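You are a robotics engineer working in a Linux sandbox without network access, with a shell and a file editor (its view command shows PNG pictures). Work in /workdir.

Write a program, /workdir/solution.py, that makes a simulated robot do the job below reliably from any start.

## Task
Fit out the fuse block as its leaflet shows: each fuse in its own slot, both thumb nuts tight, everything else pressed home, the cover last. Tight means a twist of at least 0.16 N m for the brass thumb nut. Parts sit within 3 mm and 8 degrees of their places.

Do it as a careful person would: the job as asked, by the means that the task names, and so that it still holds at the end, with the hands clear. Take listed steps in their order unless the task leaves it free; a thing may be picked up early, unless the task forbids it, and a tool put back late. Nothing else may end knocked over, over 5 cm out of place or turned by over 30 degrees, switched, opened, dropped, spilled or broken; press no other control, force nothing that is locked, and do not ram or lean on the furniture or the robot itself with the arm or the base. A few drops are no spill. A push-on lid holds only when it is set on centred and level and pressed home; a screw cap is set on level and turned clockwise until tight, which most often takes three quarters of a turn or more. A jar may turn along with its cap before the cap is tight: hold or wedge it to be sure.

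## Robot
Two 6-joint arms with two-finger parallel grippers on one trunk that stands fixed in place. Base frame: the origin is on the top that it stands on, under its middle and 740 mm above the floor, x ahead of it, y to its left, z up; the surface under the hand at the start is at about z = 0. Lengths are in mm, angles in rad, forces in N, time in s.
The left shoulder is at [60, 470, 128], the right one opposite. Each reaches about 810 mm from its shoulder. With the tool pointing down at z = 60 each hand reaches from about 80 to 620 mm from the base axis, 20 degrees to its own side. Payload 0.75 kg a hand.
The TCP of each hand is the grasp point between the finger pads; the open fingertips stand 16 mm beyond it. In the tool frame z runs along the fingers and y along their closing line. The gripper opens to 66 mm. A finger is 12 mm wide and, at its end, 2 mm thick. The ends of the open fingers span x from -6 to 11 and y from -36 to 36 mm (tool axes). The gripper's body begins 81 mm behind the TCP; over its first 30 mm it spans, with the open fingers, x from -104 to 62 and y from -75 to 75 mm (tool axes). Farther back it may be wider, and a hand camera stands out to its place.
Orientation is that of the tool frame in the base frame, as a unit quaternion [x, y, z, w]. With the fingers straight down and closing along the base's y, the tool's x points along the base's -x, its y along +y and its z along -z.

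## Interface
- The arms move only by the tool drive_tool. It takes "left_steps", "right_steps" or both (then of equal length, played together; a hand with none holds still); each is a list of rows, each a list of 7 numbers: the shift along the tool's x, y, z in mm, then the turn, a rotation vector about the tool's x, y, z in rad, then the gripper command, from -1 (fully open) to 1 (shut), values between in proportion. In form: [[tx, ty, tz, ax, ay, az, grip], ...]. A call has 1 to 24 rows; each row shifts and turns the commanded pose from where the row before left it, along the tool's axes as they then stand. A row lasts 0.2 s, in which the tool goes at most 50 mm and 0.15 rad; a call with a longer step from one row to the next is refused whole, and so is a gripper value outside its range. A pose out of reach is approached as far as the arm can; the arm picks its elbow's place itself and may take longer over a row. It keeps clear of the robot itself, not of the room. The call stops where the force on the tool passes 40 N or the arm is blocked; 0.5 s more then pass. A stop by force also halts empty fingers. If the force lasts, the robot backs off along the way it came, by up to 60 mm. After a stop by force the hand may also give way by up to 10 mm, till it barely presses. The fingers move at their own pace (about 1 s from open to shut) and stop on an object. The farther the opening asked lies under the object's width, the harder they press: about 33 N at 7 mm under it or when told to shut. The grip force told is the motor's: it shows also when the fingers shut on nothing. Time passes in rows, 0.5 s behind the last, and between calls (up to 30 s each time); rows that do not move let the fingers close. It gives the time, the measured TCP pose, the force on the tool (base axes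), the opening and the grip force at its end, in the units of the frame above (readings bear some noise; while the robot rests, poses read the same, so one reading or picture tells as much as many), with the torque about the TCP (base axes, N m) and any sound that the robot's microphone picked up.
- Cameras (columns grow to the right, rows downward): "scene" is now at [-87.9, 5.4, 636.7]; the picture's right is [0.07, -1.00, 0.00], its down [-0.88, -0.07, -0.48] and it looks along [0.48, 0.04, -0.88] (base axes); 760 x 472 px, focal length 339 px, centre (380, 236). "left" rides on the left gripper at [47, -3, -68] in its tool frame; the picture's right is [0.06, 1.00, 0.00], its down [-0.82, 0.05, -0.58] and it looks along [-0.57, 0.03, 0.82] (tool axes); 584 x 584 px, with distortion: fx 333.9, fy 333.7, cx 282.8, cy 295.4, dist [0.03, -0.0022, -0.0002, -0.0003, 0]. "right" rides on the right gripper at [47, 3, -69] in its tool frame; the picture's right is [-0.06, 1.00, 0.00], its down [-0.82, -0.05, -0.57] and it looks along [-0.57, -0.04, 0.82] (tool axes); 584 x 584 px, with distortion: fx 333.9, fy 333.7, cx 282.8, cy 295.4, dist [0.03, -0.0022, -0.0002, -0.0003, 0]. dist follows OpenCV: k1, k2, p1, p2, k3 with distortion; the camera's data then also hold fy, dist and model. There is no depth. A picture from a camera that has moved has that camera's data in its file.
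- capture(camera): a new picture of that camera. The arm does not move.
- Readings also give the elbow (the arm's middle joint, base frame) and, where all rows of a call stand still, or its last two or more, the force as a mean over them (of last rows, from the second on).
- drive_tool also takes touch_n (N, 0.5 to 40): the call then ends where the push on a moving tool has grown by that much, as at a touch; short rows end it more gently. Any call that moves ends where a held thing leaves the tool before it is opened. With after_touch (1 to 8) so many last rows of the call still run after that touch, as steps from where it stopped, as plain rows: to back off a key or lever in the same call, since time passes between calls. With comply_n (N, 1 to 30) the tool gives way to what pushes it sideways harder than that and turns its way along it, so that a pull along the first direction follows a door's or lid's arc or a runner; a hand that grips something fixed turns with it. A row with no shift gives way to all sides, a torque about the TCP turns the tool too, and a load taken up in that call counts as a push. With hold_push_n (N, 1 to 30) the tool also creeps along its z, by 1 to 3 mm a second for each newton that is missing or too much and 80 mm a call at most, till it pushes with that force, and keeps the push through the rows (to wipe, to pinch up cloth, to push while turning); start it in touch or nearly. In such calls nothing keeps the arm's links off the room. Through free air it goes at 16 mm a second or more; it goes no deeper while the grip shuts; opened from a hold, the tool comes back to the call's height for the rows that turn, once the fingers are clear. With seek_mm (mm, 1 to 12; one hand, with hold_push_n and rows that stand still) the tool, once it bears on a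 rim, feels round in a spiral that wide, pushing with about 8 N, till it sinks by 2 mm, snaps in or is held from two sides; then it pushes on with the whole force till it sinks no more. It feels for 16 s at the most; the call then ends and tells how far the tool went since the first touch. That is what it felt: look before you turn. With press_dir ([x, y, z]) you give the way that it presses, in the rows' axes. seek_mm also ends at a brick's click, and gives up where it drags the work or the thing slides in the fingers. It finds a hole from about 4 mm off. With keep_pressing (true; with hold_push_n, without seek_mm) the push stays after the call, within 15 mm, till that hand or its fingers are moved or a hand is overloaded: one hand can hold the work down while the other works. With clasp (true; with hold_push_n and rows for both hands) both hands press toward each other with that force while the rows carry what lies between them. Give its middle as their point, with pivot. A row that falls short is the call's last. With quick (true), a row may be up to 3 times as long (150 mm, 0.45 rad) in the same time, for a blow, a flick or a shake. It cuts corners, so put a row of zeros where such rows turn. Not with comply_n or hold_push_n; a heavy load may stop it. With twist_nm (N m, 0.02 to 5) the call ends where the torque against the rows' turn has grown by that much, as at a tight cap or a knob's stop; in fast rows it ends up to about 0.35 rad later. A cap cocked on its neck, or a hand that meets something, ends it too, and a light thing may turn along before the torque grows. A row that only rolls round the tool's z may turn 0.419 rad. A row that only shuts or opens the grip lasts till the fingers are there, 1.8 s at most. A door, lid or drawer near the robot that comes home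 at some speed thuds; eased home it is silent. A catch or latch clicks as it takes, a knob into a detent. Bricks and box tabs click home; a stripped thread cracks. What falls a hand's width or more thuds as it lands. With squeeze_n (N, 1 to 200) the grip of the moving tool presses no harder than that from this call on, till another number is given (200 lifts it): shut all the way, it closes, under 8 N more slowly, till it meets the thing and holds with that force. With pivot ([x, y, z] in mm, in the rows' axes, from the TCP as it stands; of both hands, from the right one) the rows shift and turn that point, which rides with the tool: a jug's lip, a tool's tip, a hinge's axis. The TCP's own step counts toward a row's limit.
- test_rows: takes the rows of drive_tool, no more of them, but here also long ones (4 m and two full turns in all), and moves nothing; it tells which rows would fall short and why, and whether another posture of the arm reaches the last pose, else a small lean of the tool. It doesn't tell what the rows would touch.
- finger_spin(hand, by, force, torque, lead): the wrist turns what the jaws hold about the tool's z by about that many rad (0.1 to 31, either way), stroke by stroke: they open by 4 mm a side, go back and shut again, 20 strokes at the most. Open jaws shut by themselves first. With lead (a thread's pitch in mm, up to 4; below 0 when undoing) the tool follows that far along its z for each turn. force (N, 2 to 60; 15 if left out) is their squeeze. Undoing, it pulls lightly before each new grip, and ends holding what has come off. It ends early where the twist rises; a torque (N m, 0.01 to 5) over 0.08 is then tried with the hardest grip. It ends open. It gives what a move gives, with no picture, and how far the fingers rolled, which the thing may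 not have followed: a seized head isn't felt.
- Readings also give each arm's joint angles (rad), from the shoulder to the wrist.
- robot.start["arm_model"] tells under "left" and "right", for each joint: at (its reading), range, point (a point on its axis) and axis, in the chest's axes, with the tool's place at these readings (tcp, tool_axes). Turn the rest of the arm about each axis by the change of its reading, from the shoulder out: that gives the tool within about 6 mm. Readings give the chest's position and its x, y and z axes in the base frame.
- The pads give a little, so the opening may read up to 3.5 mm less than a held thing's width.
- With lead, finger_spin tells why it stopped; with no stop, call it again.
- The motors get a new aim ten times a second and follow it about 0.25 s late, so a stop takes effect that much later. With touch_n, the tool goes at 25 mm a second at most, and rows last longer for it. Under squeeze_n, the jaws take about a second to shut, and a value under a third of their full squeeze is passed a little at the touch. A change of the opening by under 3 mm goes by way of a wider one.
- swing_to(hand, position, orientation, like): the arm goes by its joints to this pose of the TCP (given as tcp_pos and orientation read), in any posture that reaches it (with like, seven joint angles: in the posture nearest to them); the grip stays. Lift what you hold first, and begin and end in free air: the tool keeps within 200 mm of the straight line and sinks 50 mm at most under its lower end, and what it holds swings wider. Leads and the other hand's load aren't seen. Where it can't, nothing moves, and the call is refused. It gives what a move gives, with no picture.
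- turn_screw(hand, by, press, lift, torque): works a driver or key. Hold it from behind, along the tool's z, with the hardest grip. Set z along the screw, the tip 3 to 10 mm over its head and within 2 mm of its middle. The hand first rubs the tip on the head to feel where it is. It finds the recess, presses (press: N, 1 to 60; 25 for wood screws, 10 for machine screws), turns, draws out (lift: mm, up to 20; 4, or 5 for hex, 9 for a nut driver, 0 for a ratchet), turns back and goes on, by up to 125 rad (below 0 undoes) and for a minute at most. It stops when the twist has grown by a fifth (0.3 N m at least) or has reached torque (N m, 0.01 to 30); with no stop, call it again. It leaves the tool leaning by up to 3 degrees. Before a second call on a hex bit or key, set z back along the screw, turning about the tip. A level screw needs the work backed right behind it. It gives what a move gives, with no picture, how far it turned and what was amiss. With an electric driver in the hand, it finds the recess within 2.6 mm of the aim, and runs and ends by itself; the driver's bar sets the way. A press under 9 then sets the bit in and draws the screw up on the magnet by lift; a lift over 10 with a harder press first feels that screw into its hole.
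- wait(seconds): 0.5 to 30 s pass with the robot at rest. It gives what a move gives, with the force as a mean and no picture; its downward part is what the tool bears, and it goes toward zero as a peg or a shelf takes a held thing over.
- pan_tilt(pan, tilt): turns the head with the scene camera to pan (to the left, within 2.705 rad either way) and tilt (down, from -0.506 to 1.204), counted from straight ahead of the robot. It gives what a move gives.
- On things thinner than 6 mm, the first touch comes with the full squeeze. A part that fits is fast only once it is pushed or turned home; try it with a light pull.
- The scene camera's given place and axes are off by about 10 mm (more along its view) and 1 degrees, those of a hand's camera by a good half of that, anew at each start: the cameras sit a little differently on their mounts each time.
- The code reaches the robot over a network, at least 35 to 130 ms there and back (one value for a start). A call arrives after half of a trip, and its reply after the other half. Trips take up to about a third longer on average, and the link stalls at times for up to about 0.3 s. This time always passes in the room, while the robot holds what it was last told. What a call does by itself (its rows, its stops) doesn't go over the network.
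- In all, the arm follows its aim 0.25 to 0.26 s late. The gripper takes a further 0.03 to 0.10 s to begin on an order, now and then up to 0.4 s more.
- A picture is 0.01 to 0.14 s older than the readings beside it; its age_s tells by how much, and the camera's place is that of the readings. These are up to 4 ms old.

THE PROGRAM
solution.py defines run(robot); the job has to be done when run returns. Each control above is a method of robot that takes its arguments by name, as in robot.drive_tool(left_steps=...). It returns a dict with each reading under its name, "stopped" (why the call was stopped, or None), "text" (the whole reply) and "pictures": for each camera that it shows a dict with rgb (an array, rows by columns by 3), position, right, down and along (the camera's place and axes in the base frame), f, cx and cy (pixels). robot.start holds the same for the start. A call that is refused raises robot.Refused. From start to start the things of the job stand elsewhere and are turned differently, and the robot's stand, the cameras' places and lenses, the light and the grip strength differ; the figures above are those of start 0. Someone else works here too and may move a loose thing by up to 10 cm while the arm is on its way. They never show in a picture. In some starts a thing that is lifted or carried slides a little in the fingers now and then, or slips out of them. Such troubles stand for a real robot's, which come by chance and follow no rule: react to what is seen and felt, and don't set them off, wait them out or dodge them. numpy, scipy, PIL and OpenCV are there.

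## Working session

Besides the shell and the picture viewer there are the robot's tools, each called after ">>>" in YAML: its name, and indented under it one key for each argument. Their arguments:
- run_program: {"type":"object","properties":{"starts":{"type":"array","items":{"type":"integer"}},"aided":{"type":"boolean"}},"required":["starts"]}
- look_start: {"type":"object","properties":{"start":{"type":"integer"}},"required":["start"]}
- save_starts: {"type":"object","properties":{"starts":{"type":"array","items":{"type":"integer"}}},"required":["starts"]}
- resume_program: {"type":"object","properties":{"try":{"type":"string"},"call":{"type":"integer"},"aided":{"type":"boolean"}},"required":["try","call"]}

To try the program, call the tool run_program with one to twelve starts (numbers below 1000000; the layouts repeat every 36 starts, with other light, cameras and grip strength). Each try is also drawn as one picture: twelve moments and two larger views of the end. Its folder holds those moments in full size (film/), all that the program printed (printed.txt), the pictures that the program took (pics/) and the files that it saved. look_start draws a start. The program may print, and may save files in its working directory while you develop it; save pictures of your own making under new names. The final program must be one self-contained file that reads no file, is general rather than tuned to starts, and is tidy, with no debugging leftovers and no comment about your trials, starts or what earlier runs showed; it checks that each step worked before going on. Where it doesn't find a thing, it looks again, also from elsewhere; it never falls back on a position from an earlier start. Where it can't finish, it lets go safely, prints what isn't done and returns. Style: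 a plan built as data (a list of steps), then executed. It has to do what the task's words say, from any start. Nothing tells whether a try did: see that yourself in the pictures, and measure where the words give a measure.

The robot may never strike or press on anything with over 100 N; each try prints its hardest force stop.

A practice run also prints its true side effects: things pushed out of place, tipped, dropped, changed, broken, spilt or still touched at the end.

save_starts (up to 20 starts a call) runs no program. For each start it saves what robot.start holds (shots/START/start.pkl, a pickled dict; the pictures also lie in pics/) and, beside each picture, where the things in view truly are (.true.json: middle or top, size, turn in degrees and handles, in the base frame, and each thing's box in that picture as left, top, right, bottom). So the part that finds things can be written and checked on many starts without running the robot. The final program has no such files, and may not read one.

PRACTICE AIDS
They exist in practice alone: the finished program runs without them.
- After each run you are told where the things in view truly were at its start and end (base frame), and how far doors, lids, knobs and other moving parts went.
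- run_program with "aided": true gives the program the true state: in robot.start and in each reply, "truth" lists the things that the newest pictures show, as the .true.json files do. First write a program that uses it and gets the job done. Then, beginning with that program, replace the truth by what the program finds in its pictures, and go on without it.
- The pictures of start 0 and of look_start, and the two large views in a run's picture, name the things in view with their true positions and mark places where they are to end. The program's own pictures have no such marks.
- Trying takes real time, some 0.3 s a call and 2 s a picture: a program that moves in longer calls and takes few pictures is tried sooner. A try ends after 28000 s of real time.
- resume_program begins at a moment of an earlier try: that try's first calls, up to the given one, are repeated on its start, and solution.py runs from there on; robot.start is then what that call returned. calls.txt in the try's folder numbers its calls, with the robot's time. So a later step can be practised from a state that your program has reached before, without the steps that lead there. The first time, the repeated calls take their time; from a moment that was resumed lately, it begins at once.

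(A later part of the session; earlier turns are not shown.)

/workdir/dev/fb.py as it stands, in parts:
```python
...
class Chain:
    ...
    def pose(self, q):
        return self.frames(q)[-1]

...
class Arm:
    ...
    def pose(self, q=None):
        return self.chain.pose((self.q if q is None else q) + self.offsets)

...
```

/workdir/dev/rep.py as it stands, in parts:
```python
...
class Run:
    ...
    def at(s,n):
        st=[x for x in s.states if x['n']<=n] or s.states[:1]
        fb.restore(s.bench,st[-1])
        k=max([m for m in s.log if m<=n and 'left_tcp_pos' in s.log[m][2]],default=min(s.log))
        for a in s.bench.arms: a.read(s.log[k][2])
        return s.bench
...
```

>>> run_program:
  starts: [1,2,3,4,5,7,14,16,102,99]
  aided: true

```text
start 1: the program ran to its end; ended at 2202 s after 902 calls; force stops 0; side effects: fb flasher on the floor; picture: runs/032_start1/film.png
truly, at the start (base frame, mm): main fuse strip middle [468.0, -80.0, 7.0], turned -6.0 degrees; orange fuse middle [247.0, 457.0, 3.0], turned -141.0 degrees; red fuse middle [318.0, 101.0, 3.0], turned 153.0 degrees; blue fuse middle [421.0, -13.0, 3.0], turned 53.0 degrees; yellow fuse middle [439.0, 136.0, 3.0], turned 15.0 degrees; white fuse middle [123.0, -17.0, 3.0], turned -25.0 degrees; green fuse middle [212.0, 146.0, 3.0], turned 125.0 degrees; black relay middle [468.0, 87.0, 18.0], turned -148.0 degrees; black relay middle [96.0, 286.0, 18.0], turned 174.0 degrees; silver flasher can middle [110.0, 197.0, 22.0], turned -72.0 degrees; brass thumb nut middle [235.0, -359.0, 7.0], turned -9.0 degrees; red stud boot middle [136.0, -314.0, 7.0], turned -174.0 degrees; brass thumb nut middle [468.0, -447.0, 7.0], turned -72.0 degrees; red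 stud boot middle [499.0, -304.0, 7.0], turned 37.0 degrees; clear cover middle [397.0, -304.0, 48.0], turned -100.0 degrees; fuse rest middle [320.0, 255.0, 7.0], turned -90.0 degrees
truly, at the end (base frame, mm): main fuse strip middle [164.0, -84.0, 7.0], turned 180.0 degrees; orange fuse middle [247.0, 457.0, 3.0], turned -141.0 degrees; red fuse middle [318.0, 101.0, 3.0], turned 153.0 degrees; blue fuse middle [421.0, -13.0, 3.0], turned 53.0 degrees; yellow fuse middle [439.0, 136.0, 3.0], turned 15.0 degrees; white fuse middle [123.0, -17.0, 3.0], turned -25.0 degrees; green fuse middle [212.0, 146.0, 3.0], turned 125.0 degrees; black relay middle [105.0, -229.0, 14.0], turned 89.0 degrees; black relay middle [277.0, -521.0, 18.0], turned 2.0 degrees; brass thumb nut middle [89.0, -84.0, 7.0], turned 61.0 degrees; red stud boot middle [637.0, -500.0, 7.0], turned -46.0 degrees; brass thumb nut middle [452.0, -520.0, 12.0], turned -89.0 degrees; red stud boot middle [163.0, 41.0, 7.0], turned 179.0 degrees; clear cover middle [397.0, -304.0, 48.0], turned -100.0 degrees; fuse rest middle [320.0, 255.0, 7.0], turned -90.0 degrees; leaflet middle [606.0, 152.0, 133.0], turned -89.0 degrees
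TIMEOUT

start 2: the program ran to its end; ended at 1802 s after 763 calls; force stops 0; side effects: none; picture: runs/032_start2/film.png
truly, at the start (base frame, mm): main fuse strip middle [433.0, -153.0, 7.0], turned -108.0 degrees; orange fuse middle [142.0, 75.0, 3.0], turned -34.0 degrees; red fuse middle [372.0, 406.0, 3.0], turned 93.0 degrees; blue fuse middle [91.0, 204.0, 3.0], turned -8.0 degrees; yellow fuse middle [169.0, -107.0, 3.0], turned 136.0 degrees; white fuse middle [216.0, 390.0, 3.0], turned -128.0 degrees; green fuse middle [138.0, 32.0, 3.0], turned 83.0 degrees; black relay middle [427.0, 115.0, 18.0], turned -147.0 degrees; black relay middle [369.0, 94.0, 18.0], turned 165.0 degrees; silver flasher can middle [142.0, 316.0, 22.0], turned -125.0 degrees; brass thumb nut middle [373.0, -236.0, 7.0], turned 17.0 degrees; red stud boot middle [330.0, -513.0, 7.0], turned -19.0 degrees; brass thumb nut middle [310.0, -238.0, 7.0], turned -90.0 degrees; red stud boot middle [279.0, -199.0, 7.0], turned -59.0 degrees; clear cover middle [445.0, -381.0, 48.0], turned -158.0 degrees; fuse rest middle [320.0, 255.0, 7.0], turned -90.0 degrees
truly, at the end (base frame, mm): main fuse strip middle [50.0, -207.0, 9.0], turned 140.0 degrees; orange fuse middle [142.0, 75.0, 3.0], turned -34.0 degrees; red fuse middle [372.0, 406.0, 3.0], turned 93.0 degrees; blue fuse middle [91.0, 204.0, 3.0], turned -8.0 degrees; yellow fuse middle [169.0, -107.0, 3.0], turned 136.0 degrees; white fuse middle [216.0, 390.0, 3.0], turned -128.0 degrees; green fuse middle [138.0, 32.0, 3.0], turned 83.0 degrees; black relay middle [389.0, 551.0, 14.0], turned -107.0 degrees; black relay middle [509.0, 444.0, 18.0], turned 180.0 degrees; silver flasher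 can middle [32.0, -61.0, 15.0], turned -179.0 degrees; brass thumb nut middle [373.0, -236.0, 7.0], turned 17.0 degrees; red stud boot middle [109.0, -76.0, 7.0], turned 76.0 degrees; clear cover middle [445.0, -381.0, 48.0], turned -158.0 degrees; fuse rest middle [320.0, 255.0, 7.0], turned -90.0 degrees

start 3: the program ran to its end; ended at 1720 s after 686 calls; force stops 1, the hardest at 46 N; side effects: none; picture: runs/032_start3/film.png
truly, at the start (base frame, mm): main fuse strip middle [22.0, -231.0, 7.0], turned -70.0 degrees; orange fuse middle [336.0, 250.0, 3.0], turned 133.0 degrees; red fuse middle [54.0, 240.0, 3.0], turned 143.0 degrees; blue fuse middle [199.0, 543.0, 3.0], turned 167.0 degrees; yellow fuse middle [353.0, 354.0, 3.0], turned 108.0 degrees; white fuse middle [274.0, 529.0, 3.0], turned 164.0 degrees; green fuse middle [114.0, 263.0, 3.0], turned 112.0 degrees; black relay middle [382.0, 432.0, 18.0], turned -107.0 degrees; black relay middle [357.0, 145.0, 18.0], turned -166.0 degrees; brass thumb nut middle [157.0, -250.0, 7.0], turned -95.0 degrees; red stud boot middle [98.0, -149.0, 7.0], turned 39.0 degrees; brass thumb nut middle [327.0, -38.0, 7.0], turned 75.0 degrees; red stud boot middle [73.0, -91.0, 7.0], turned -140.0 degrees; clear cover middle [310.0, -302.0, 48.0], turned -111.0 degrees; fuse rest middle [220.0, 355.0, 7.0], turned -90.0 degrees; leaflet middle [524.0, 121.0, 133.0], turned -90.0 degrees
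truly, at the end (base frame, mm): main fuse strip middle [-8.0, -45.0, 7.0], turned 116.0 degrees; orange fuse middle [336.0, 250.0, 3.0], turned 133.0 degrees; red fuse middle [54.0, 240.0, 3.0], turned 143.0 degrees; blue fuse middle [199.0, 543.0, 3.0], turned 167.0 degrees; yellow fuse middle [353.0, 354.0, 3.0], turned 68.0 degrees; green fuse middle [114.0, 263.0, 3.0], turned 112.0 degrees; black relay middle [331.0, 346.0, 14.0], turned 13.0 degrees; black relay middle [457.0, 470.0, 18.0], turned -1.0 degrees; silver flasher can middle [269.0, 512.0, 25.0], turned -43.0 degrees; brass thumb nut middle [368.0, -178.0, 7.0], turned 74.0 degrees; red stud boot middle [445.0, -482.0, 7.0], turned -54.0 degrees; brass thumb nut middle [343.0, 103.0, 7.0], turned 133.0 degrees; red stud boot middle [501.0, -343.0, 7.0], turned -76.0 degrees; clear cover middle [310.0, -302.0, 48.0], turned -111.0 degrees; leaflet middle [524.0, 121.0, 133.0], turned -90.0 degrees; fuse rest middle [219.0, 355.0, 7.0], turned -90.0 degrees

start 4: the program ran to its end; ended at 1662 s after 705 calls; force stops 0; side effects: none; picture: runs/032_start4/film.png
truly, at the start (base frame, mm): main fuse strip middle [265.0, -339.0, 7.0], turned 59.0 degrees; orange fuse middle [426.0, 328.0, 3.0], turned -101.0 degrees; red fuse middle [423.0, 112.0, 3.0], turned 46.0 degrees; blue fuse middle [476.0, 79.0, 3.0], turned 83.0 degrees; white fuse middle [435.0, 188.0, 3.0], turned 48.0 degrees; green fuse middle [159.0, 75.0, 3.0], turned -128.0 degrees; black relay middle [430.0, -31.0, 18.0], turned 165.0 degrees; black relay middle [168.0, 226.0, 18.0], turned 21.0 degrees; silver flasher can middle [461.0, 33.0, 22.0], turned 71.0 degrees; brass thumb nut middle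 [300.0, -248.0, 7.0], turned 160.0 degrees; red stud boot middle [103.0, -145.0, 7.0], turned -67.0 degrees; brass thumb nut middle [154.0, -84.0, 7.0], turned -45.0 degrees; red stud boot middle [233.0, -106.0, 7.0], turned -63.0 degrees; clear cover middle [509.0, -217.0, 48.0], turned -116.0 degrees; leaflet middle [605.0, 221.0, 133.0], turned -89.0 degrees; fuse rest middle [320.0, 355.0, 7.0], turned -90.0 degrees
truly, at the end (base frame, mm): main fuse strip middle [466.0, -564.0, 9.0], turned -19.0 degrees; orange fuse middle [426.0, 328.0, 3.0], turned -101.0 degrees; red fuse middle [423.0, 112.0, 3.0], turned 46.0 degrees; blue fuse middle [476.0, 79.0, 3.0], turned 83.0 degrees; yellow fuse middle [207.0, 311.0, 3.0], turned -24.0 degrees; white fuse middle [435.0, 188.0, 3.0], turned 48.0 degrees; green fuse middle [159.0, 75.0, 3.0], turned -128.0 degrees; black relay middle [393.0, -418.0, 14.0], turned 86.0 degrees; black relay middle [170.0, 284.0, 18.0], turned -44.0 degrees; silver flasher can middle [90.0, 332.0, 15.0], turned -14.0 degrees; brass thumb nut middle [357.0, -86.0, 8.0], turned -163.0 degrees; red stud boot middle [132.0, 7.0, 7.0], turned 174.0 degrees; brass thumb nut middle [162.0, -68.0, 7.0], turned -148.0 degrees; clear cover middle [509.0, -217.0, 48.0], turned -116.0 degrees; fuse rest middle [320.0, 355.0, 7.0], turned -90.0 degrees; leaflet middle [605.0, 221.0, 133.0], turned -89.0 degrees

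start 5: the program ran to its end; ended at 1814 s after 781 calls; force stops 0; side effects: fb nut on the floor; picture: runs/032_start5/film.png
truly, at the start (base frame, mm): main fuse strip middle [402.0, -240.0, 7.0], turned 162.0 degrees; orange fuse middle [120.0, 134.0, 3.0], turned -175.0 degrees; red fuse middle [177.0, 185.0, 3.0], turned 155.0 degrees; blue fuse middle [439.0, 294.0, 3.0], turned 13.0 degrees; yellow fuse middle [197.0, 369.0, 3.0], turned -12.0 degrees; white fuse middle [494.0, 387.0, 3.0], turned -86.0 degrees; green fuse middle [254.0, -162.0, 11.0], turned 78.0 degrees; black relay middle [437.0, 6.0, 18.0], turned 20.0 degrees; black relay middle [390.0, 104.0, 18.0], turned -134.0 degrees; silver flasher can middle [90.0, 201.0, 22.0], turned 88.0 degrees; brass thumb nut middle [427.0, -132.0, 7.0], turned -104.0 degrees; red stud boot middle [222.0, -268.0, 7.0], turned 87.0 degrees; red stud boot middle [92.0, -351.0, 7.0], turned -124.0 degrees; clear cover middle [570.0, -316.0, 48.0], turned 70.0 degrees; fuse rest middle [320.0, 255.0, 7.0], turned -90.0 degrees; leaflet middle [600.0, 53.0, 133.0], turned -86.0 degrees
truly, at the end (base frame, mm): main fuse strip middle [367.0, -306.0, 7.0], turned 91.0 degrees; orange fuse middle [120.0, 134.0, 3.0], turned -175.0 degrees; red fuse middle [177.0, 185.0, 3.0], turned 155.0 degrees; blue fuse middle [439.0, 294.0, 3.0], turned 13.0 degrees; yellow fuse middle [197.0, 369.0, 3.0], turned -12.0 degrees; green fuse middle [254.0, -162.0, 11.0], turned 78.0 degrees; black relay middle [484.0, 25.0, 14.0], turned 53.0 degrees; black relay middle [175.0, 98.0, 18.0], turned -89.0 degrees; silver flasher can middle [163.0, -47.0, 22.0], turned -175.0 degrees; red stud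 boot middle [161.0, 38.0, 7.0], turned -99.0 degrees; brass thumb nut middle [83.0, -84.0, 7.0], turned 136.0 degrees; red stud boot middle [92.0, -351.0, 7.0], turned -124.0 degrees; clear cover middle [570.0, -316.0, 48.0], turned 70.0 degrees; fuse rest middle [320.0, 255.0, 7.0], turned -90.0 degrees

start 7: the program ran to its end; ended at 1564 s after 657 calls; force stops 0; side effects: none; picture: runs/032_start7/film.png
truly, at the start (base frame, mm): main fuse strip middle [431.0, -197.0, 7.0], turned -12.0 degrees; orange fuse middle [207.0, 21.0, 11.0], turned -92.0 degrees; red fuse middle [177.0, 427.0, 3.0], turned -119.0 degrees; blue fuse middle [233.0, 371.0, 3.0], turned 76.0 degrees; yellow fuse middle [339.0, 11.0, 10.0], turned -174.0 degrees; white fuse middle [456.0, 202.0, 3.0], turned 171.0 degrees; green fuse middle [126.0, 252.0, 3.0], turned 56.0 degrees; black relay middle [413.0, 261.0, 18.0], turned -23.0 degrees; black relay middle [253.0, 50.0, 18.0], turned -54.0 degrees; silver flasher can middle [122.0, -31.0, 22.0], turned 22.0 degrees; brass thumb nut middle [255.0, -318.0, 7.0], turned 137.0 degrees; red stud boot middle [145.0, -249.0, 7.0], turned -143.0 degrees; brass thumb nut middle [190.0, -296.0, 7.0], turned -133.0 degrees; red stud boot middle [113.0, -170.0, 7.0], turned -87.0 degrees; clear cover middle [414.0, -384.0, 48.0], turned 69.0 degrees; fuse rest middle [270.0, 205.0, 7.0], turned -90.0 degrees
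truly, at the end (base frame, mm): main fuse strip middle [345.0, -114.0, 7.0], turned 159.0 degrees; orange fuse middle [207.0, 21.0, 11.0], turned -92.0 degrees; red fuse middle [177.0, 427.0, 3.0], turned -119.0 degrees; blue fuse middle [233.0, 371.0, 3.0], turned 76.0 degrees; yellow fuse middle [339.0, 11.0, 10.0], turned -174.0 degrees; white fuse middle [456.0, 202.0, 3.0], turned 171.0 degrees; green fuse middle [126.0, 252.0, 3.0], turned 56.0 degrees; black relay middle [404.0, 221.0, 18.0], turned 111.0 degrees; black relay middle [438.0, 403.0, 18.0], turned 0.0 degrees; silver flasher can middle [109.0, -83.0, 22.0], turned -63.0 degrees; brass thumb nut middle [395.0, -155.0, 7.0], turned 180.0 degrees; red stud boot middle [101.0, -201.0, 7.0], turned -113.0 degrees; brass thumb nut middle [190.0, -296.0, 7.0], turned -133.0 degrees; red stud boot middle [103.0, 104.0, 7.0], turned 54.0 degrees; clear cover middle [414.0, -384.0, 48.0], turned 69.0 degrees; fuse rest middle [270.0, 205.0, 7.0], turned -90.0 degrees

start 14: the program ran to its end; ended at 1495 s after 629 calls; force stops 0; side effects: none; picture: runs/032_start14/film.png
truly, at the start (base frame, mm): main fuse strip middle [193.0, -348.0, 7.0], turned 114.0 degrees; orange fuse middle [437.0, 154.0, 3.0], turned 99.0 degrees; red fuse middle [333.0, 544.0, 3.0], turned 130.0 degrees; blue fuse middle [487.0, 395.0, 3.0], turned -139.0 degrees; yellow fuse middle [207.0, 138.0, 10.0], turned -14.0 degrees; white fuse middle [437.0, 441.0, 3.0], turned 71.0 degrees; green fuse middle [420.0, 299.0, 3.0], turned 41.0 degrees; black relay middle [438.0, 230.0, 18.0], turned -89.0 degrees; black relay middle [477.0, 311.0, 18.0], turned -175.0 degrees; silver flasher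 can middle [450.0, 86.0, 22.0], turned 177.0 degrees; brass thumb nut middle [401.0, -23.0, 7.0], turned 118.0 degrees; red stud boot middle [318.0, -107.0, 7.0], turned 45.0 degrees; brass thumb nut middle [392.0, -117.0, 7.0], turned 78.0 degrees; red stud boot middle [450.0, -74.0, 7.0], turned 27.0 degrees; clear cover middle [377.0, -334.0, 48.0], turned 15.0 degrees; fuse rest middle [320.0, 355.0, 7.0], turned -90.0 degrees
truly, at the end (base frame, mm): main fuse strip middle [465.0, -507.0, 7.0], turned 0.0 degrees; orange fuse middle [437.0, 154.0, 3.0], turned 99.0 degrees; red fuse middle [333.0, 544.0, 3.0], turned 130.0 degrees; blue fuse middle [487.0, 395.0, 3.0], turned -139.0 degrees; yellow fuse middle [207.0, 138.0, 10.0], turned -14.0 degrees; white fuse middle [437.0, 441.0, 3.0], turned 71.0 degrees; black relay middle [63.0, 311.0, 14.0], turned 79.0 degrees; black relay middle [116.0, 118.0, 14.0], turned -88.0 degrees; silver flasher can middle [-38.0, 301.0, 22.0], turned -45.0 degrees; brass thumb nut middle [123.0, -179.0, 7.0], turned -29.0 degrees; red stud boot middle [200.0, -264.0, 7.0], turned 92.0 degrees; brass thumb nut middle [160.0, -18.0, 7.0], turned 20.0 degrees; red stud boot middle [450.0, -74.0, 7.0], turned 27.0 degrees; clear cover middle [377.0, -334.0, 48.0], turned 15.0 degrees; fuse rest middle [320.0, 355.0, 7.0], turned -90.0 degrees; leaflet middle [608.0, 143.0, 133.0], turned -90.0 degrees

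start 16: the program ran to its end; ended at 1178 s after 519 calls; force stops 6, the hardest at 67 N; side effects: fb boot on the floor; picture: runs/032_start16/film.png
truly, at the start (base frame, mm): main fuse strip middle [210.0, -285.0, 7.0], turned 77.0 degrees; orange fuse middle [378.0, 183.0, 3.0], turned -78.0 degrees; red fuse middle [352.0, 56.0, 3.0], turned 87.0 degrees; blue fuse middle [416.0, 276.0, 3.0], turned -42.0 degrees; yellow fuse middle [377.0, -56.0, 3.0], turned 164.0 degrees; white fuse middle [164.0, -192.0, 7.0], turned -1.0 degrees; green fuse middle [386.0, 96.0, 3.0], turned -173.0 degrees; black relay middle [428.0, 183.0, 18.0], turned 85.0 degrees; black relay middle [146.0, 100.0, 18.0], turned 33.0 degrees; silver flasher can middle [398.0, 4.0, 22.0], turned 125.0 degrees; brass thumb nut middle [138.0, -287.0, 7.0], turned 28.0 degrees; red stud boot middle [154.0, -351.0, 7.0], turned 101.0 degrees; brass thumb nut middle [58.0, -333.0, 7.0], turned 27.0 degrees; red stud boot middle [113.0, -335.0, 7.0], turned -118.0 degrees; clear cover middle [394.0, -285.0, 48.0], turned -102.0 degrees; fuse rest middle [270.0, 205.0, 7.0], turned -90.0 degrees
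truly, at the end (base frame, mm): main fuse strip middle [575.0, -549.0, 9.0], turned 170.0 degrees; orange fuse middle [378.0, 183.0, 3.0], turned -78.0 degrees; red fuse middle [352.0, 56.0, 3.0], turned 87.0 degrees; blue fuse middle [416.0, 276.0, 3.0], turned -42.0 degrees; yellow fuse middle [377.0, -56.0, 3.0], turned 164.0 degrees; white fuse middle [164.0, -192.0, 7.0], turned -1.0 degrees; green fuse middle [386.0, 96.0, 3.0], turned -173.0 degrees; black relay middle [112.0, 52.0, 18.0], turned 90.0 degrees; silver flasher can middle [365.0, -521.0, 22.0], turned 111.0 degrees; red stud boot middle [362.0, -565.0, 7.0], turned -40.0 degrees; clear cover middle [394.0, -285.0, 48.0], turned -102.0 degrees; fuse rest middle [270.0, 205.0, 7.0], turned -90.0 degrees; leaflet middle [584.0, -15.0, 133.0], turned -90.0 degrees

start 102: the program ran to its end; ended at 614 s after 240 calls; force stops 0; side effects: none; picture: runs/032_start102/film.png
truly, at the start (base frame, mm): orange fuse middle [501.0, 299.0, 3.0], turned -117.0 degrees; blue fuse middle [479.0, 72.0, 3.0], turned -74.0 degrees; yellow fuse middle [28.0, 205.0, 3.0], turned 127.0 degrees; white fuse middle [234.0, -23.0, 18.0], turned 178.0 degrees; green fuse middle [190.0, 1.0, 3.0], turned 50.0 degrees; black relay middle [86.0, 291.0, 18.0], turned 103.0 degrees; black relay middle [427.0, 20.0, 18.0], turned 17.0 degrees; silver flasher can middle [468.0, 170.0, 22.0], turned -117.0 degrees; brass thumb nut middle [228.0, -282.0, 7.0], turned 6.0 degrees; red stud boot middle [309.0, -439.0, 7.0], turned -45.0 degrees; brass thumb nut middle [234.0, -217.0, 7.0], turned 9.0 degrees; red stud boot middle [302.0, -190.0, 7.0], turned -151.0 degrees; clear cover middle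 [456.0, -354.0, 48.0], turned 76.0 degrees; fuse rest middle [320.0, 255.0, 7.0], turned -90.0 degrees; leaflet middle [630.0, 35.0, 133.0], turned -89.0 degrees
truly, at the end (base frame, mm): blue fuse middle [479.0, 72.0, 3.0], turned -74.0 degrees; yellow fuse middle [28.0, 205.0, 3.0], turned 127.0 degrees; white fuse middle [271.0, -84.0, 43.0], turned 90.0 degrees; green fuse middle [190.0, 1.0, 3.0], turned 50.0 degrees; black relay middle [86.0, 291.0, 18.0], turned 103.0 degrees; black relay middle [427.0, 20.0, 18.0], turned 17.0 degrees; brass thumb nut middle [228.0, -282.0, 7.0], turned 6.0 degrees; red stud boot middle [309.0, -439.0, 7.0], turned -45.0 degrees; brass thumb nut middle [234.0, -217.0, 7.0], turned 9.0 degrees; red stud boot middle [302.0, -190.0, 7.0], turned -151.0 degrees; clear cover middle [456.0, -354.0, 48.0], turned 76.0 degrees; fuse rest middle [320.0, 255.0, 7.0], turned -90.0 degrees
Setback: the left hand does not settle where it is sent.
Setback: no white fuse is to be seen.
Stopped: no white fuse is to be seen. Not fitted: white fuse at (-24, -39); red fuse at (-24, 76).

start 99: the program ran to its end; ended at 470 s after 197 calls; force stops 0; side effects: none; picture: runs/032_start99/film.png
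truly, at the start (base frame, mm): main fuse strip middle [172.0, 8.0, 7.0], turned -18.0 degrees; orange fuse middle [415.0, 141.0, 3.0], turned -25.0 degrees; red fuse middle [437.0, 394.0, 3.0], turned -161.0 degrees; blue fuse middle [437.0, 222.0, 3.0], turned -34.0 degrees; yellow fuse middle [343.0, 159.0, 3.0], turned 146.0 degrees; white fuse middle [429.0, 92.0, 3.0], turned -78.0 degrees; green fuse middle [361.0, 11.0, 18.0], turned 57.0 degrees; black relay middle [147.0, 205.0, 18.0], turned -88.0 degrees; black relay middle [222.0, 356.0, 18.0], turned 66.0 degrees; silver flasher can middle [484.0, 146.0, 22.0], turned 64.0 degrees; brass thumb nut middle [317.0, -244.0, 7.0], turned -59.0 degrees; red stud boot middle [377.0, -341.0, 7.0], turned -180.0 degrees; brass thumb nut middle [323.0, -294.0, 7.0], turned -9.0 degrees; red stud boot middle [444.0, -121.0, 7.0], turned 59.0 degrees; clear cover middle [505.0, -219.0, 48.0], turned -2.0 degrees; fuse rest middle [320.0, 305.0, 7.0], turned -90.0 degrees
truly, at the end (base frame, mm): main fuse strip middle [172.0, 8.0, 7.0], turned -18.0 degrees; orange fuse middle [415.0, 141.0, 3.0], turned -25.0 degrees; red fuse middle [437.0, 394.0, 3.0], turned -161.0 degrees; blue fuse middle [437.0, 222.0, 3.0], turned -34.0 degrees; yellow fuse middle [343.0, 159.0, 3.0], turned 146.0 degrees; white fuse middle [271.0, -34.0, 43.0], turned -90.0 degrees; green fuse middle [271.0, 12.0, 43.0], turned 90.0 degrees; black relay middle [147.0, 205.0, 18.0], turned -88.0 degrees; black relay middle [222.0, 356.0, 18.0], turned 66.0 degrees; silver flasher can middle [484.0, 146.0, 22.0], turned 64.0 degrees; brass thumb nut middle [317.0, -244.0, 7.0], turned -59.0 degrees; red stud boot middle [377.0,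 -341.0, 7.0], turned -180.0 degrees; brass thumb nut middle [323.0, -294.0, 7.0], turned -9.0 degrees; red stud boot middle [444.0, -121.0, 7.0], turned 59.0 degrees; clear cover middle [505.0, -219.0, 48.0], turned -2.0 degrees; fuse rest middle [320.0, 305.0, 7.0], turned -90.0 degrees
Setback: the fingers do not get down beside the green fuse.
Setback: the fingers do not get down beside the green fuse.
The block is fitted out.
```

```bash
cd /workdir; for s in 102 99; do echo "== $s"; grep -v "  over\|block here\|truth\| plan \|hover\|in hand" runs/032_start$s/out.txt | tail -n +7 | cut -c1-150 | head -48; done
```

```text
== 102
  44   78.6 ===== white fuse at (-24, -39) cpu 42 real 250 MB 289
  44   78.6 look at white fuse [ 386. -440.    0.] 0.4864306
  49  118.9 level white fuse [ 387.61 -445.15    3.92] 0.146
  49  118.9 free [ 375.34 -417.24   11.71] [-1.    0.01 -0.  ] 0.203
  49  118.9   ident 2 None true None
  49  118.9 look at white fuse [234. -24.   8.] 0.4653245
  53  130.3 level white fuse [230.08 -36.98  13.36] 0.316
  53  130.3 free [229.42 -22.88   9.44] [-0.   -0.24  0.97] 0.649
  53  130.3   ident 2 14 true ([234.0, -23.0, 18.0], 15)
  57  143.9 level white fuse [228.83 -36.69  12.2 ] 0.273
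  57  143.9 free [229.41 -23.03   9.35] [-0.01 -0.23  0.97] 0.626
  57  143.9   ident 4 14 true ([234.0, -23.0, 18.0], 15)
  57  143.9 pick left [229.42 -23.2   37.42] z [ 0.28 -0.   -0.96] x [-0.96  0.03 -0.28] 33 7.38 [ 1.32  0.63  1.3  -0.24  1.18  1.44]
  64  162.8 down [-0.07  1.11 -0.09]
  66  164.7 shut [-2.57 -0.97 -0.46] 18.2 22.6
  69  170.3 insert left [-0.   -0.5  -0.87] 2.407 [ 1.1   0.54  1.32  0.37  0.82 -0.6 ]
  71  173.9    6 [ 0.48 -1.16  8.52] [ 0.01 -0.18 -0.08] [-0.2, 1.4, 3.2] 18.2 
  72  181.9    seek [ 0.27 -2.43  0.17] [0.93 0.04 0.12] [-0.3, -1.2, -0.9] 18.2 snap
  89  204.8 SETBACK the left hand does not settle where it is sent
  91  207.6 look at white fuse [340.  66.   8.] 0.4792971
  96  214.1 level white fuse [374.06  75.97   8.81] 0.251
  96  214.1 free [366.32  75.09  19.67] [ 0.03 -0.19 -0.98] 0.297
  96  214.1   ident 2 None true None
  96  214.1 look at white fuse [628. 270.   0.] 0.44609573
 134  314.7 look at white fuse [272.66 -84.71  40.  ] 0.46995118
 139  330.9 level white fuse [277.99 -87.46  41.71] 0.3
 139  330.9 free [269.81 -83.29  63.  ] [-0.06 -0.02 -1.  ] 0.527
 139  330.9   ident 2 176 true ([271.0, -84.0, 43.0], 1)
 143  341.2 level white fuse [278.89 -86.6   41.42] 0.29
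 143  341.2 free [268.48 -83.22  62.2 ] [ 0.02  0.03 -1.  ] 0.47
 143  341.2   ident 4 None true ([271.0, -84.0, 43.0], 1)
 143  341.2 look at white fuse [382.95  40.96   0.  ] 0.41382423
 148  359.7 look at white fuse [ 506. -470.    0.] 0.3913369
 153  375.0 look at white fuse [ 386. -450.    0.] 0.4505706
 158  389.0 level white fuse [ 386.78 -445.36    3.4 ] 0.156
 158  389.0 free [ 392.13 -437.31   -1.33] [0. 0. 1.] 0.25
 158  389.0   ident 2 None true None
 158  389.0 look at white fuse [ 290.66 -150.71   17.  ] 0.3818704
 163  402.9 look at white fuse [336.95  28.96  40.  ] 0.35976583
 190  452.2 look at white fuse [266.95 -85.04  40.  ] 0.6154826
 195  473.5 level white fuse [279.32 -91.62  43.28] 0.256
 195  473.5 free [269.36 -83.55  62.58] [-0.02 -0.02 -1.  ] 0.596
 195  473.5   ident 2 178 true ([271.0, -84.0, 43.0], 1)
 199  484.6 level white fuse [268.95 -93.63  43.85] 0.285
 199  484.6 free [269.19 -83.54  62.17] [-0.01 -0.01 -1.  ] 0.493
 199  484.6   ident 4 None true ([271.0, -84.0, 43.0], 1)
 199  484.6 look at white fuse [ 386. -440.    0.] 0.4529973
 203  501.2 level white fuse [ 391.07 -442.61    4.62] 0.155
== 99
  44   79.6 ===== white fuse at (-24, -39) cpu 42 real 260 MB 284
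  44   79.6 look at white fuse [434.  82.   0.] 0.86670566
  48  116.9 level white fuse [432.77  94.62   4.2 ] 0.629
  48  116.9   ident 2 90 true ([429.0, 92.0, 3.0], 90)
  48  116.9 pick left [435.08  82.54  17.5 ] z [-0.  0. -1.] x [ 0.19 -0.98 -0.  ] 33 0.521 [ 0.81  0.77  1.09 -0.06  1.33  2.55]
  54  138.0 down [-0.68  0.11 -0.08]
  56  139.9 shut [ 0.19 -1.12  1.  ] 17.6 32.5
  57  141.5 put left [322.31  31.67  42.9 ] 0.156
  65  155.4 level white fuse [322.6   33.45  45.4 ] 0.554
  65  155.4 free [323.01  33.78  46.67] [-0.08  1.   -0.03] 0.599
  65  155.4   ident 1 90 true ([318.0, 49.0, 43.0], 90)
  65  155.4 pick left [323.64  60.74  53.94] z [-0.03 -0.71 -0.71] x [-0.03 -0.71  0.71] 33 5.247 [0.79 0.33 1.96 1.12 0.64 1.38]
  71  172.6 down [ 0.65 -0.39  0.76]
  73  174.3 shut [-3.25  2.13  3.08] 17.6 34.2
  77  182.5 insert left [-0.01 -0.71 -0.71] 5.613 [ 1.02  0.36  1.77  0.88  0.53 -1.32]
  79  186.0    6 [0.33 0.31 7.8 ] [0.23 0.26 0.02] [-0.4, 0.5, 2.2] 17.6 
  80  191.3    seek [-0.16  1.49  0.02] [ 0.75 -0.01 -0.4 ] [0.3, 1.5, 2.2] 17.5 snap
  89  204.9 touch [-0.1   0.26 -1.23] [-0.3, 1.0, 7.5]
  90  205.9 pressed [-0.32  0.66 -1.34] [-0.1, 5.2, 21.3]
  92  208.4 ===== green fuse at (-24, 7) cpu 58 real 418 MB 284
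  92  208.4 look at green fuse [368.   6.   8.] 0.58086073
  96  214.2 level green fuse [375.01   8.63  13.36] 0.307
  96  214.2 free [365.82   3.9    8.46] [-0.   -0.02  1.  ] 0.597
  96  214.2   ident 2 1 true ([361.0, 11.0, 18.0], 0)
 100  226.5 level green fuse [375.14  -5.59  13.25] 0.3
 100  226.5 free [365.47   4.4    8.42] [-0.01 -0.01  1.  ] 0.556
 100  226.5   ident 4 1 true ([361.0, 11.0, 18.0], 0)
 100  226.5 pick right [368.62   2.46  36.96] z [-0.23  0.15 -0.96] x [ 0.78 -0.57 -0.27] 13 8.482 [ 0.92  0.89  0.82  0.28  1.44 -1.65]
 108  249.5 down [ 1.06 -3.46 -3.58]
 108  249.5 SETBACK the fingers do not get down beside the green fuse
 109  251.1 look at green fuse [365.7   4.4   0. ] 1
 114  263.2 level green fuse [364.12 -11.64  12.27] 0.272
 114  263.2 free [366.69   2.16  31.56] [ 0.18 -0.02 -0.98] 0.533
 114  263.2   ident 2 169 true ([361.0, 11.0, 18.0], 0)
 118  275.4 level green fuse [374.69  -3.94  12.76] 0.314
 118  275.4 free [365.47   3.9    7.25] [ 0.01 -0.    1.  ] 0.544
 118  275.4   ident 4 1 true ([361.0, 11.0, 18.0], 0)
 118  275.4 pick right [365.16   2.89  36.57] z [-0.2   0.15 -0.97] x [ 0.94 -0.26 -0.24] 13 10.309 [ 0.93  0.87  0.85  0.26  1.41 -1.98]
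 126  298.3 down [-0.55 -2.03  9.55]
 127  299.7 SETBACK the fingers do not get down beside the green fuse
 128  301.2 look at green fuse [365.4   4.    0. ] 1
 133  313.6 level green fuse [362.39  -9.34  13.44] 0.291
 133  313.6 free [370.01   0.21  31.75] [-0.29  0.02 -0.96] 0.513
 133  313.6   ident 2 163 true ([361.0, 11.0, 18.0], 0)
 137  326.0 level green fuse [374.54  -3.61  13.4 ] 0.301
 137  326.0 free [365.55   3.95   7.58] [-0.01  0.01  1.  ] 0.554
 137  326.0   ident 4 0 true ([361.0, 11.0, 18.0], 0)
 137  326.0 drag left [367.53   4.03  27.45] [ 1.   -0.02  0.  ] [ 0.  0. -1.] 2.029
```

```bash
cd /workdir; awk '$1>=137' runs/032_start99/out.txt | cut -c1-150 | head -30; cd dev; cat > h3.py <<'E'
from rep import *
import sys
def dump(nm,ns,s):
    r=Run(nm)
    for n in ns:
        nm_,kw,x=r.log[n]
        a=r.at(n).arms[s=='right']
        print(n,nm_[:5],{k[:7]:(len(v) if 'steps' in k else v) for k,v in kw.items() if k not in('position','orientation','like','press_dir')},a.pose()[:3,3].round(1),a.q,x.get(s+'_opening'),x.get(s+'_contact_force'),(x.get('stopped') or '')[:60], [l[-90:] for l in x.get('text','').split('\n') if 'out of reach' in l])
if __name__=='__main__': dump(sys.argv[1],range(int(sys.argv[2]),int(sys.argv[3])+1),sys.argv[4])
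E
python3 h3.py 032_start102 73 90 left; python3 h3.py 032_start99 102 108 right
```

```text
 137  326.0 level green fuse [374.54  -3.61  13.4 ] 0.301
 137  326.0 free [365.55   3.95   7.58] [-0.01  0.01  1.  ] 0.554
 137  326.0   ident 4 0 true ([361.0, 11.0, 18.0], 0)
 137  326.0 drag left [367.53   4.03  27.45] [ 1.   -0.02  0.  ] [ 0.  0. -1.] 2.029
 142  345.4 touch [ 0.35 -1.11  0.17] [-1.5, 1.5, 7.8]
 143  348.1 dragged [43.79 -1.54 -4.03] [-3.3, 3.9, -0.5]
 144  349.8 look at green fuse [412.52   3.22   0.  ] 1
 148  358.2 level green fuse [404.21  -9.66   3.61] 0.683
 148  358.2   ident 2 90 true ([395.0, 6.0, 3.0], 90)
 152  372.0 level green fuse [404.13  -9.68   3.45] 0.632
 152  372.0   ident 4 90 true ([395.0, 6.0, 3.0], 90)
 152  372.0 plan green fuse 27 15.599
 152  372.0 pick left [398.82   1.41  17.5 ] z [ 0. -0. -1.] x [-0.43  0.9  -0.  ] 33 1.584 [ 0.95  0.96  0.73 -0.06  1.5  -0.19]
 155  388.2 hover left [ 0.6 -1.3  0. ] 0.031 0.681
 157  391.7 down [-0.39  0.47 -0.37]
 159  393.5 shut [-0.08  2.69  0.64] 17.6 32.8
 160  395.0 put left [322.31  31.67  42.9 ] 0.155
 167  403.9 level green fuse [322.47  32.87  44.71] 0.653
 167  403.9   ident 1 90 true ([317.0, 49.0, 43.0], 90)
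 171  410.2 level green fuse [322.91  32.61  42.88] 0.626
 171  410.2   ident 3 90 true ([317.0, 49.0, 43.0], 90)
 171  410.2 plan green fuse 57 10.865
 171  410.2 pick left [322.98  59.92  53.94] z [-0.   -0.71 -0.71] x [-0.   -0.71  0.71] 33 5.26 [0.8  0.32 1.98 1.13 0.61 1.39]
 174  424.2 hover left [-1.04 -0.76  0.  ] 0.505 0.612
 176  427.8 down [0.14 1.09 0.55]
 178  429.6 shut [-2.83 -1.18  3.35] 17.7 32.8
 182  438.0 in hand 0.121 0.585
 182  438.0    truth green fuse [-3.89  5.64 -0.8 ] 1 90.0
 182  438.0 block here [-0.17 -0.12  0.88] [ 0.15 -0.18  0.2 ]
 182  438.0 insert left [-0.01 -0.71 -0.71] 5.603 [ 0.96  0.26  1.92  0.99  0.55 -1.48]
73 drive {'left_st': 2} [268.  -75.7  60.4] [ 1.1   0.57  1.39  0.41  0.73 -0.64] 18.2 [-1.6, 2.0, 9.2]  []
74 drive {'left_st': 1} [271.4 -74.9  59.7] [ 1.1   0.57  1.39  0.4   0.72 -0.64] 27.1 [-0.1, 0.3, 4.2]  []
75 drive {'left_st': 5} [271.6 -73.9  97.4] [ 1.1   0.52  1.34  0.37  0.82 -0.59] 27.1 [-0.1, 0.3, -2.1]  []
76 drive {'left_st': 1, 'squeeze': 200} [272.8 -74.2  99.4] [ 1.1   0.52  1.33  0.36  0.82 -0.59] 0.0 [-0.9, -0.5, -0.9]  []
77 swing {'hand': 'left'} [272.9 -74.2  99.5] [ 1.1   0.52  1.33  0.36  0.82 -0.59] 0.0 [1.2, -1.2, -0.6]  []
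78 drive {'left_st': 5} [260.5 -61.4 101.7] [ 1.18  0.86  0.62  0.07  1.67 -0.36] 0.0 [-2.4, 5.2, -1.2]  []
79 drive {'left_st': 9} [259.5 -62.4  75.9] [ 1.18  0.87  0.69  0.07  1.59 -0.35] 0.0 [0.4, -1.4, 0.2]  []
80 swing {'hand': 'left'} [259.8 -63.4  76.4] [ 1.18  0.88  0.68  0.07  1.6  -0.35] 0.0 [1.7, -3.1, 0.0]  []
81 drive {'left_st': 7} [259.9 -63.8  80.2] [ 1.18  0.88  0.67  0.07  1.61 -0.35] 0.0 [0.7, -1.1, -0.8]  []
82 swing {'hand': 'left'} [260.  -64.1  80.3] [ 1.18  0.88  0.67  0.07  1.61 -0.35] 0.0 [0.0, -1.7, 0.1]  []
83 drive {'left_st': 7} [259.3 -62.4  74. ] [ 1.18  0.88  0.69  0.07  1.59 -0.35] 0.0 [2.5, -5.5, 0.8]  []
84 swing {'hand': 'left'} [259.3 -61.8  73.1] [ 1.18  0.88  0.69  0.07  1.59 -0.35] 0.0 [-0.5, 1.3, -0.3]  []
85 drive {'left_st': 7} [260.2 -65.7  73.9] [ 1.18  0.89  0.66  0.07  1.6  -0.35] 0.0 [0.1, -3.3, 0.6]  []
86 swing {'hand': 'left'} [260.1 -64.4  75.4] [ 1.18  0.89  0.66  0.07  1.61 -0.35] 0.0 [-0.7, 3.0, -1.3]  []
87 drive {'left_st': 7} [259.7 -63.2  78. ] [ 1.18  0.88  0.68  0.07  1.6  -0.35] 0.0 [2.2, -6.0, 0.4]  []
88 swing {'hand': 'left'} [260.  -63.7  76.3] [ 1.18  0.87  0.68  0.07  1.59 -0.35] 0.0 [2.5, -3.7, -0.1]  []
89 drive {'left_st': 7} [259.6 -62.9  77.1] [ 1.18  0.87  0.68  0.07  1.6  -0.35] 0.0 [-0.4, 3.0, -0.2]  []
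90 drive {'left_st': 1} [259.1 -64.3  76.8] [ 1.18  0.87  0.68  0.07  1.59 -0.35] 28.0 [1.5, -1.5, 1.2]  []
102 drive {'left_st': 20} [ 328.7 -420.7  280.7] [ 0.2  -0.27  1.67  0.    1.71  0.19] 13.3 [-0.3, 1.0, 0.2]  []
103 drive {'right_s': 24} [369.8   5.6  76.6] [ 0.92  0.86  0.74  0.28  1.52 -1.62] 13.3 [0.8, -0.1, 0.5]  []
104 captu {'camera': 'right'} [369.8   5.6  76.6] [ 0.92  0.86  0.74  0.28  1.52 -1.62] None None  []
105 drive {'right_s': 7} [367.4   1.8  50. ] [ 0.92  0.89  0.79  0.27  1.49 -1.67] 13.3 [-0.6, -0.5, 0.4]  []
106 drive {'right_s': 3} [367.1   1.6  50.1] [ 0.92  0.89  0.78  0.27  1.49 -1.67] 13.3 [-4.1, -4.5, 0.5]  []
107 drive {'right_s': 3} [367.5   1.8  48.5] [ 0.92  0.9   0.76  0.27  1.51 -1.67] 13.3 [-3.1, -4.1, -0.4]  []
108 drive {'right_s': 4} [370.1  -1.   33.4] [ 0.91  0.9   0.81  0.28  1.46 -1.68] 13.3 [1.5, 1.9, 1.7]  []
```

```bash
cd /workdir; for s in 1 2 3 4; do echo "== $s"; grep -E "HELD.*after|SETBACK|ident|GAVE|drag |STOP|TIMEOUT| put " runs/032_start$s/out.txt | sed 's/^ *\([0-9]*\) *[0-9.]* */\1 /; s/\.0//g; s/SETBACK dropped on purpose/DROP/; s/ident /i/; s/true (\[[^,]*,[^,]*, \([^]]*\)\], \([0-9]*\))/(z\1 t\2)/; s/put \(.\)[a-z]* .*/put\1/; s/true None/(-)/; s/SETBACK/!!/' | cut -c1-90 | tr '\n' ';' | sed 's/;\([0-9]* HELD[^;]*\);/; \1\n/g' | fold -w 2000; echo; done
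```

```text
== 1
49 i2 0 (z7 t0);59 !! the right arm does not reach there;59 putr;71 i2 0 (z7 t0);75 i4 0 (z7 t0);90 DROP;96 i2 0 (z7 t0);101 i4 0 (z7 t0); 111 HELD main fuse strip after drop believed 1 true 1
111 putr;122 i2 0 (z7 t0);136 DROP;146 i2 0 (z7 t0);151 i4 0 (z7 t0); 163 HELD thumb nut after drop believed 0 true 1
163 putr;174 i2 0 (z7 t0);189 DROP;199 i2 None (z7 t90);204 i2 None (-);213 i2 0 (z7 t0);219 i4 0 (z7 t0); 230 HELD stud boot after drop believed 1 true 0
230 putr;243 i2 0 (z18 t0);257 DROP;266 i2 93 (z14 t90);270 i4 92 (z14 t90);278 putl;286 i1 89 (z14 t90);292 i3 89 (z14 t90);303 putl;310 i1 0 (z18 t0);314 i3 0 (z18 t0); 324 HELD relay after drop believed 0 true 0
324 putl;335 i2 0 (z22 t0);343 putl;350 i1 0 (z22 t0);366 DROP;375 i2 166 (-);379 i4 None (-);383 i2 90 (-);387 i4 None (-);396 i2 177 (-);400 i4 173 (-);409 !! the fingers stand 38.4 mm apart on the flasher;421 i2 None (-);425 i2 101 (-);429 i4 None (-);439 i2 None (-);476 i2 88 (-);481 i4 None (-);490 i2 22 (-);494 i4 None (-);498 i2 None (-);502 i2 84 (-);506 i4 None (-);511 i2 90 (-);515 i4 0 (-);525 !! the fingers stand 0 mm apart on the flasher;531 i2 0 (-);535 i4 None (-);539 i2 161 (-);543 i4 None (-);547 i2 98 (-);551 i4 None (-);560 i2 0 (-);564 i4 0 (-);576 putl;583 i1 0 (-);588 i3 176 (-);598 putr;605 i1 None (-);614 i2 None (-);626 i2 53 (-);630 i4 None (-);634 i2 162 (-);638 i4 None (-);669 i2 76 (-);673 i4 None (-);678 i2 12 (-);682 i4 None (-);686 i2 93 (-);690 i4 None (-);694 i2 None (-);698 i2 90 (-);702 i4 None (-);734 i2 176 (-);738 i4 178 (-);742 !! the flasher is not where it was seen;748 i2 93 (-);752 i4 None (-);756 i2 148 (-);760 i4 None (-);764 i2 None (-);772 i2 None (-);776 i2 0 (-);780 i4 None (-);811 i2 None (-);816 i2 None (-);820 i2 38 (-);824 i4 None (-);828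 i2 None (-);833 i2 None (-);838 i2 None (-);864 i2 93 (-);868 i4 None (-);872 i2 0 (-);876 i4 None (-);880 i2 None (-);884 i2 None (-);888 i2 163 (-);892 i4 None (-);897 i2 90 (-);901 i4 None (-);903 TIMEOUT;
== 2
49 i2 0 (z7 t0);63 DROP;70 i2 0 (z7 t0);75 i4 0 (z7 t0); 85 HELD thumb nut after drop believed 1 true 1
85 putr;96 i2 0 (z7 t0);109 DROP;119 i2 None (z7 t90);124 i2 None (-);133 i2 0 (z7 t0);137 i4 0 (z7 t0); 148 HELD stud boot after drop believed 0 true 0
148 putr;160 i2 0 (z18 t0);175 DROP;185 i2 0 (z18 t0);189 i4 0 (z18 t0); 201 HELD relay after drop believed 0 true 0
201 putl;212 i2 0 (z22 t0);221 putl;228 i1 0 (z22 t0);246 DROP;268 i2 0 (-);272 i4 0 (-);280 !! the fingers stand 0 mm apart on the flasher;286 i2 None (-);290 i2 61 (-);294 i4 None (-);298 i2 None (-);306 i2 86 (-);310 i4 None (-);314 i2 94 (-);318 i4 None (-);354 i2 88 (-);358 i4 None (-);362 i2 None (-);366 i2 0 (-);370 i4 0 (-);379 !! the fingers stand 0 mm apart on the flasher;385 i2 0 (-);389 i4 0 (-);393 !! the flasher is not where it was seen;398 i2 23 (-);402 i4 None (-);406 i2 85 (-);410 i4 None (-);414 i2 None (-);422 i2 171 (-);426 i4 86 (-);426 drag right [ 291.93 -171.26   47.53] [-01 -1.    0.  ] [ 0.  0. -1.] 0.311;438 i2 0 (-);442 i4 43 (-);450 !! the fingers stand 0.1 mm apart on the flasher;456 i2 89 (-);460 i4 None (-);464 i2 None (-);468 i2 15 (-);472 i4 None (-);480 i2 90 (-);484 i4 None (-);489 i2 0 (-);493 i4 176 (-);496 !! the flasher is not where it was seen;497 GAVE UP flasher;501 i2 0 (z7 t0);516 DROP;521 i2 90 (z9 t90);527 i4 None (z9 t90);586 i2 89 (z9 t90);592 i4 None (z9 t90);592 !! no main fuse strip is to be seen;604 i2 None (z7 t90);609 i2 0 (z7 t0);622 DROP;633 i2 None (z7 t90);638 i2 None (-);647 i2 None (z7 t90);678 i2 None (-);705 i2 None (z7 t90);710 i2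 None (-);716 i2 86 (z7 t90);720 i4 89 (z7 t90);730 putr;738 i1 0 (z7 t0);742 i3 0 (z7 t0); 756 HELD stud boot after drop believed 1 true 1
756 putr;
== 3
50 i2 0 (z7 t0);64 DROP;73 STOP stopped in row 5 (right hand): the force on the tool passed its limit at 46 N (the;73 i1 90 (z7 t90);78 i3 91 (z7 t90);88 putr;95 i1 0 (z7 t0);99 i3 None (z7 t0);103 i2 0 (z7 t0);107 i4 0 (z7 t0); 117 HELD stud boot after drop believed 1 true 1
117 putr;129 i2 0 (z18 t0);142 DROP;151 i2 3 (z18 t0);155 i4 0 (z18 t0); 168 HELD relay after drop believed 1 true 1
168 putl;179 i2 0 (z22 t0);192 STOP stopped in row 14 (left hand): the held thing left the tool; the commanded pose i;192 !! the left arm stopped in row 14 (left hand): the held thing left the tool;203 i2 None (-);208 i2 0 (-);212 i4 0 (-);221 !! the fingers stand 0 mm apart on the flasher;227 i2 0 (-);231 i4 0 (-);235 !! the flasher is not where it was seen;241 i2 0 (-);245 i4 None (-);250 i2 90 (-);254 i4 None (-);259 i2 0 (-);264 i4 None (-);274 i2 None (-);279 i2 0 (-);283 i4 0 (-);283 drag right [2016 -627  58.97] [ 05 -1.    0.  ] [ 0.  0. -1.] 0.233;297 i2 None (-);301 i2 0 (-);305 i4 None (-);314 i2 None (-);319 i2 0 (-);323 i4 177 (-);332 !! the fingers stand 0 mm apart on the flasher;338 i2 0 (-);343 i4 0 (-);346 !! the flasher is not where it was seen;351 i2 0 (-);356 i4 0 (-);360 !! the flasher is not where it was seen;361 GAVE UP flasher;366 i2 0 (z7 t0);381 DROP;449 !! no main fuse strip is to be seen;455 i2 0 (z7 t0);466 STOP stopped in row 15 (right hand): the held thing left the tool; the commanded pose ;466 !! the right arm stopped in row 15 (right hand): the held thing left the tool;476 i2 0 (z7 t0);481 i4 0 (z7 t0);494 DROP;504 i2 0 (z7 t180);508 i4 0 (z7 t180); 519 HELD thumb nut after drop believed 0 true 180
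519 putr;531 i2 0 (z7 t180);545 DROP;555 i2 None (-);561 i2 95 (z12 t90);565 i4 93 (z12 t90);568 !! the thumb nut is not where it was seen;575 i2 94 (z12 t90);579 i4 92 (z12 t90);589 !! the fingers do not get down beside the thumb nut;597 i2 94 (z12 t90);601 i4 91 (z12 t90);601 drag right [ 14.11 -86.79  23.63] [ 0.16 -0.99  0.  ] [-04  0.26 -0.97] 12;623 i2 95 (z11 t90);627 i4 91 (z11 t90);635 !! the fingers do not get down beside the thumb nut;643 i2 95 (z11 t90);647 i4 91 (z11 t90);655 putr;663 i1 0 (z7 t0);668 i3 0 (z7 t0); 678 HELD thumb nut after drop believed 1 true 1
678 putl;
== 4
49 i2 0 (z18 t0);69 DROP;83 i2 0 (z18 t0);87 i4 0 (z18 t0); 99 HELD relay after drop believed 0 true 0
99 putl;111 i2 0 (z22 t0);122 putl;129 i1 0 (z22 t0);143 DROP;154 i2 None (-);158 i2 180 (-);163 i4 175 (-);174 putr;181 i1 90 (-);186 i3 90 (-);194 !! the fingers stand 35.9 mm apart on the flasher;200 i2 92 (-);205 i4 None (-);210 i2 None (-);215 i2 None (-);224 i2 94 (-);228 i4 None (-);233 i2 None (-);264 i2 106 (-);268 i4 None (-);278 i2 None (-);282 i2 97 (-);286 i4 None (-);290 i2 88 (-);294 i4 0 (-);303 !! the fingers stand 0.1 mm apart on the flasher;309 i2 93 (-);313 i4 0 (-);322 !! the fingers stand 0 mm apart on the flasher;328 i2 96 (-);332 i4 94 (-);341 !! the fingers stand 0.2 mm apart on the flasher;347 i2 93 (-);351 i4 0 (-);360 !! the fingers stand 0.1 mm apart on the flasher;362 GAVE UP flasher;367 i2 0 (z7 t0);370 !! the main fuse strip is not where it was seen;379 i2 0 (z7 t0);384 i4 0 (z7 t0);397 DROP;406 i2 91 (z9 t90);410 i4 None (z9 t90);468 i2 91 (z9 t90);472 i4 None (z9 t90);472 !! no main fuse strip is to be seen;477 i2 0 (z7 t0);492 DROP;501 i2 0 (z7 t0);505 i4 0 (z7 t0); 516 HELD thumb nut after drop believed 1 true 1
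516 putr;527 i2 0 (z7 t0);542 DROP;552 i2 92 (z7 t90);556 i4 93 (z7 t90);566 putr;573 i1 0 (z7 t0);579 i3 None (z7 t0);585 i2 0 (z7 t0);590 i4 0 (z7 t0); 604 HELD stud boot after drop believed 0 true 1
604 putr;617 i2 0 (z7 t0);633 DROP;643 i2 179 (z7 t180);648 i4 178 (z7 t180);659 putr;667 i1 None (z7 t90);672 i2 None (z7 t90);677 i2 None (-);682 i2 0 (z7 t0);686 i4 0 (z7 t0); 697 HELD stud boot after drop believed 1 true 1
697 putr;
```

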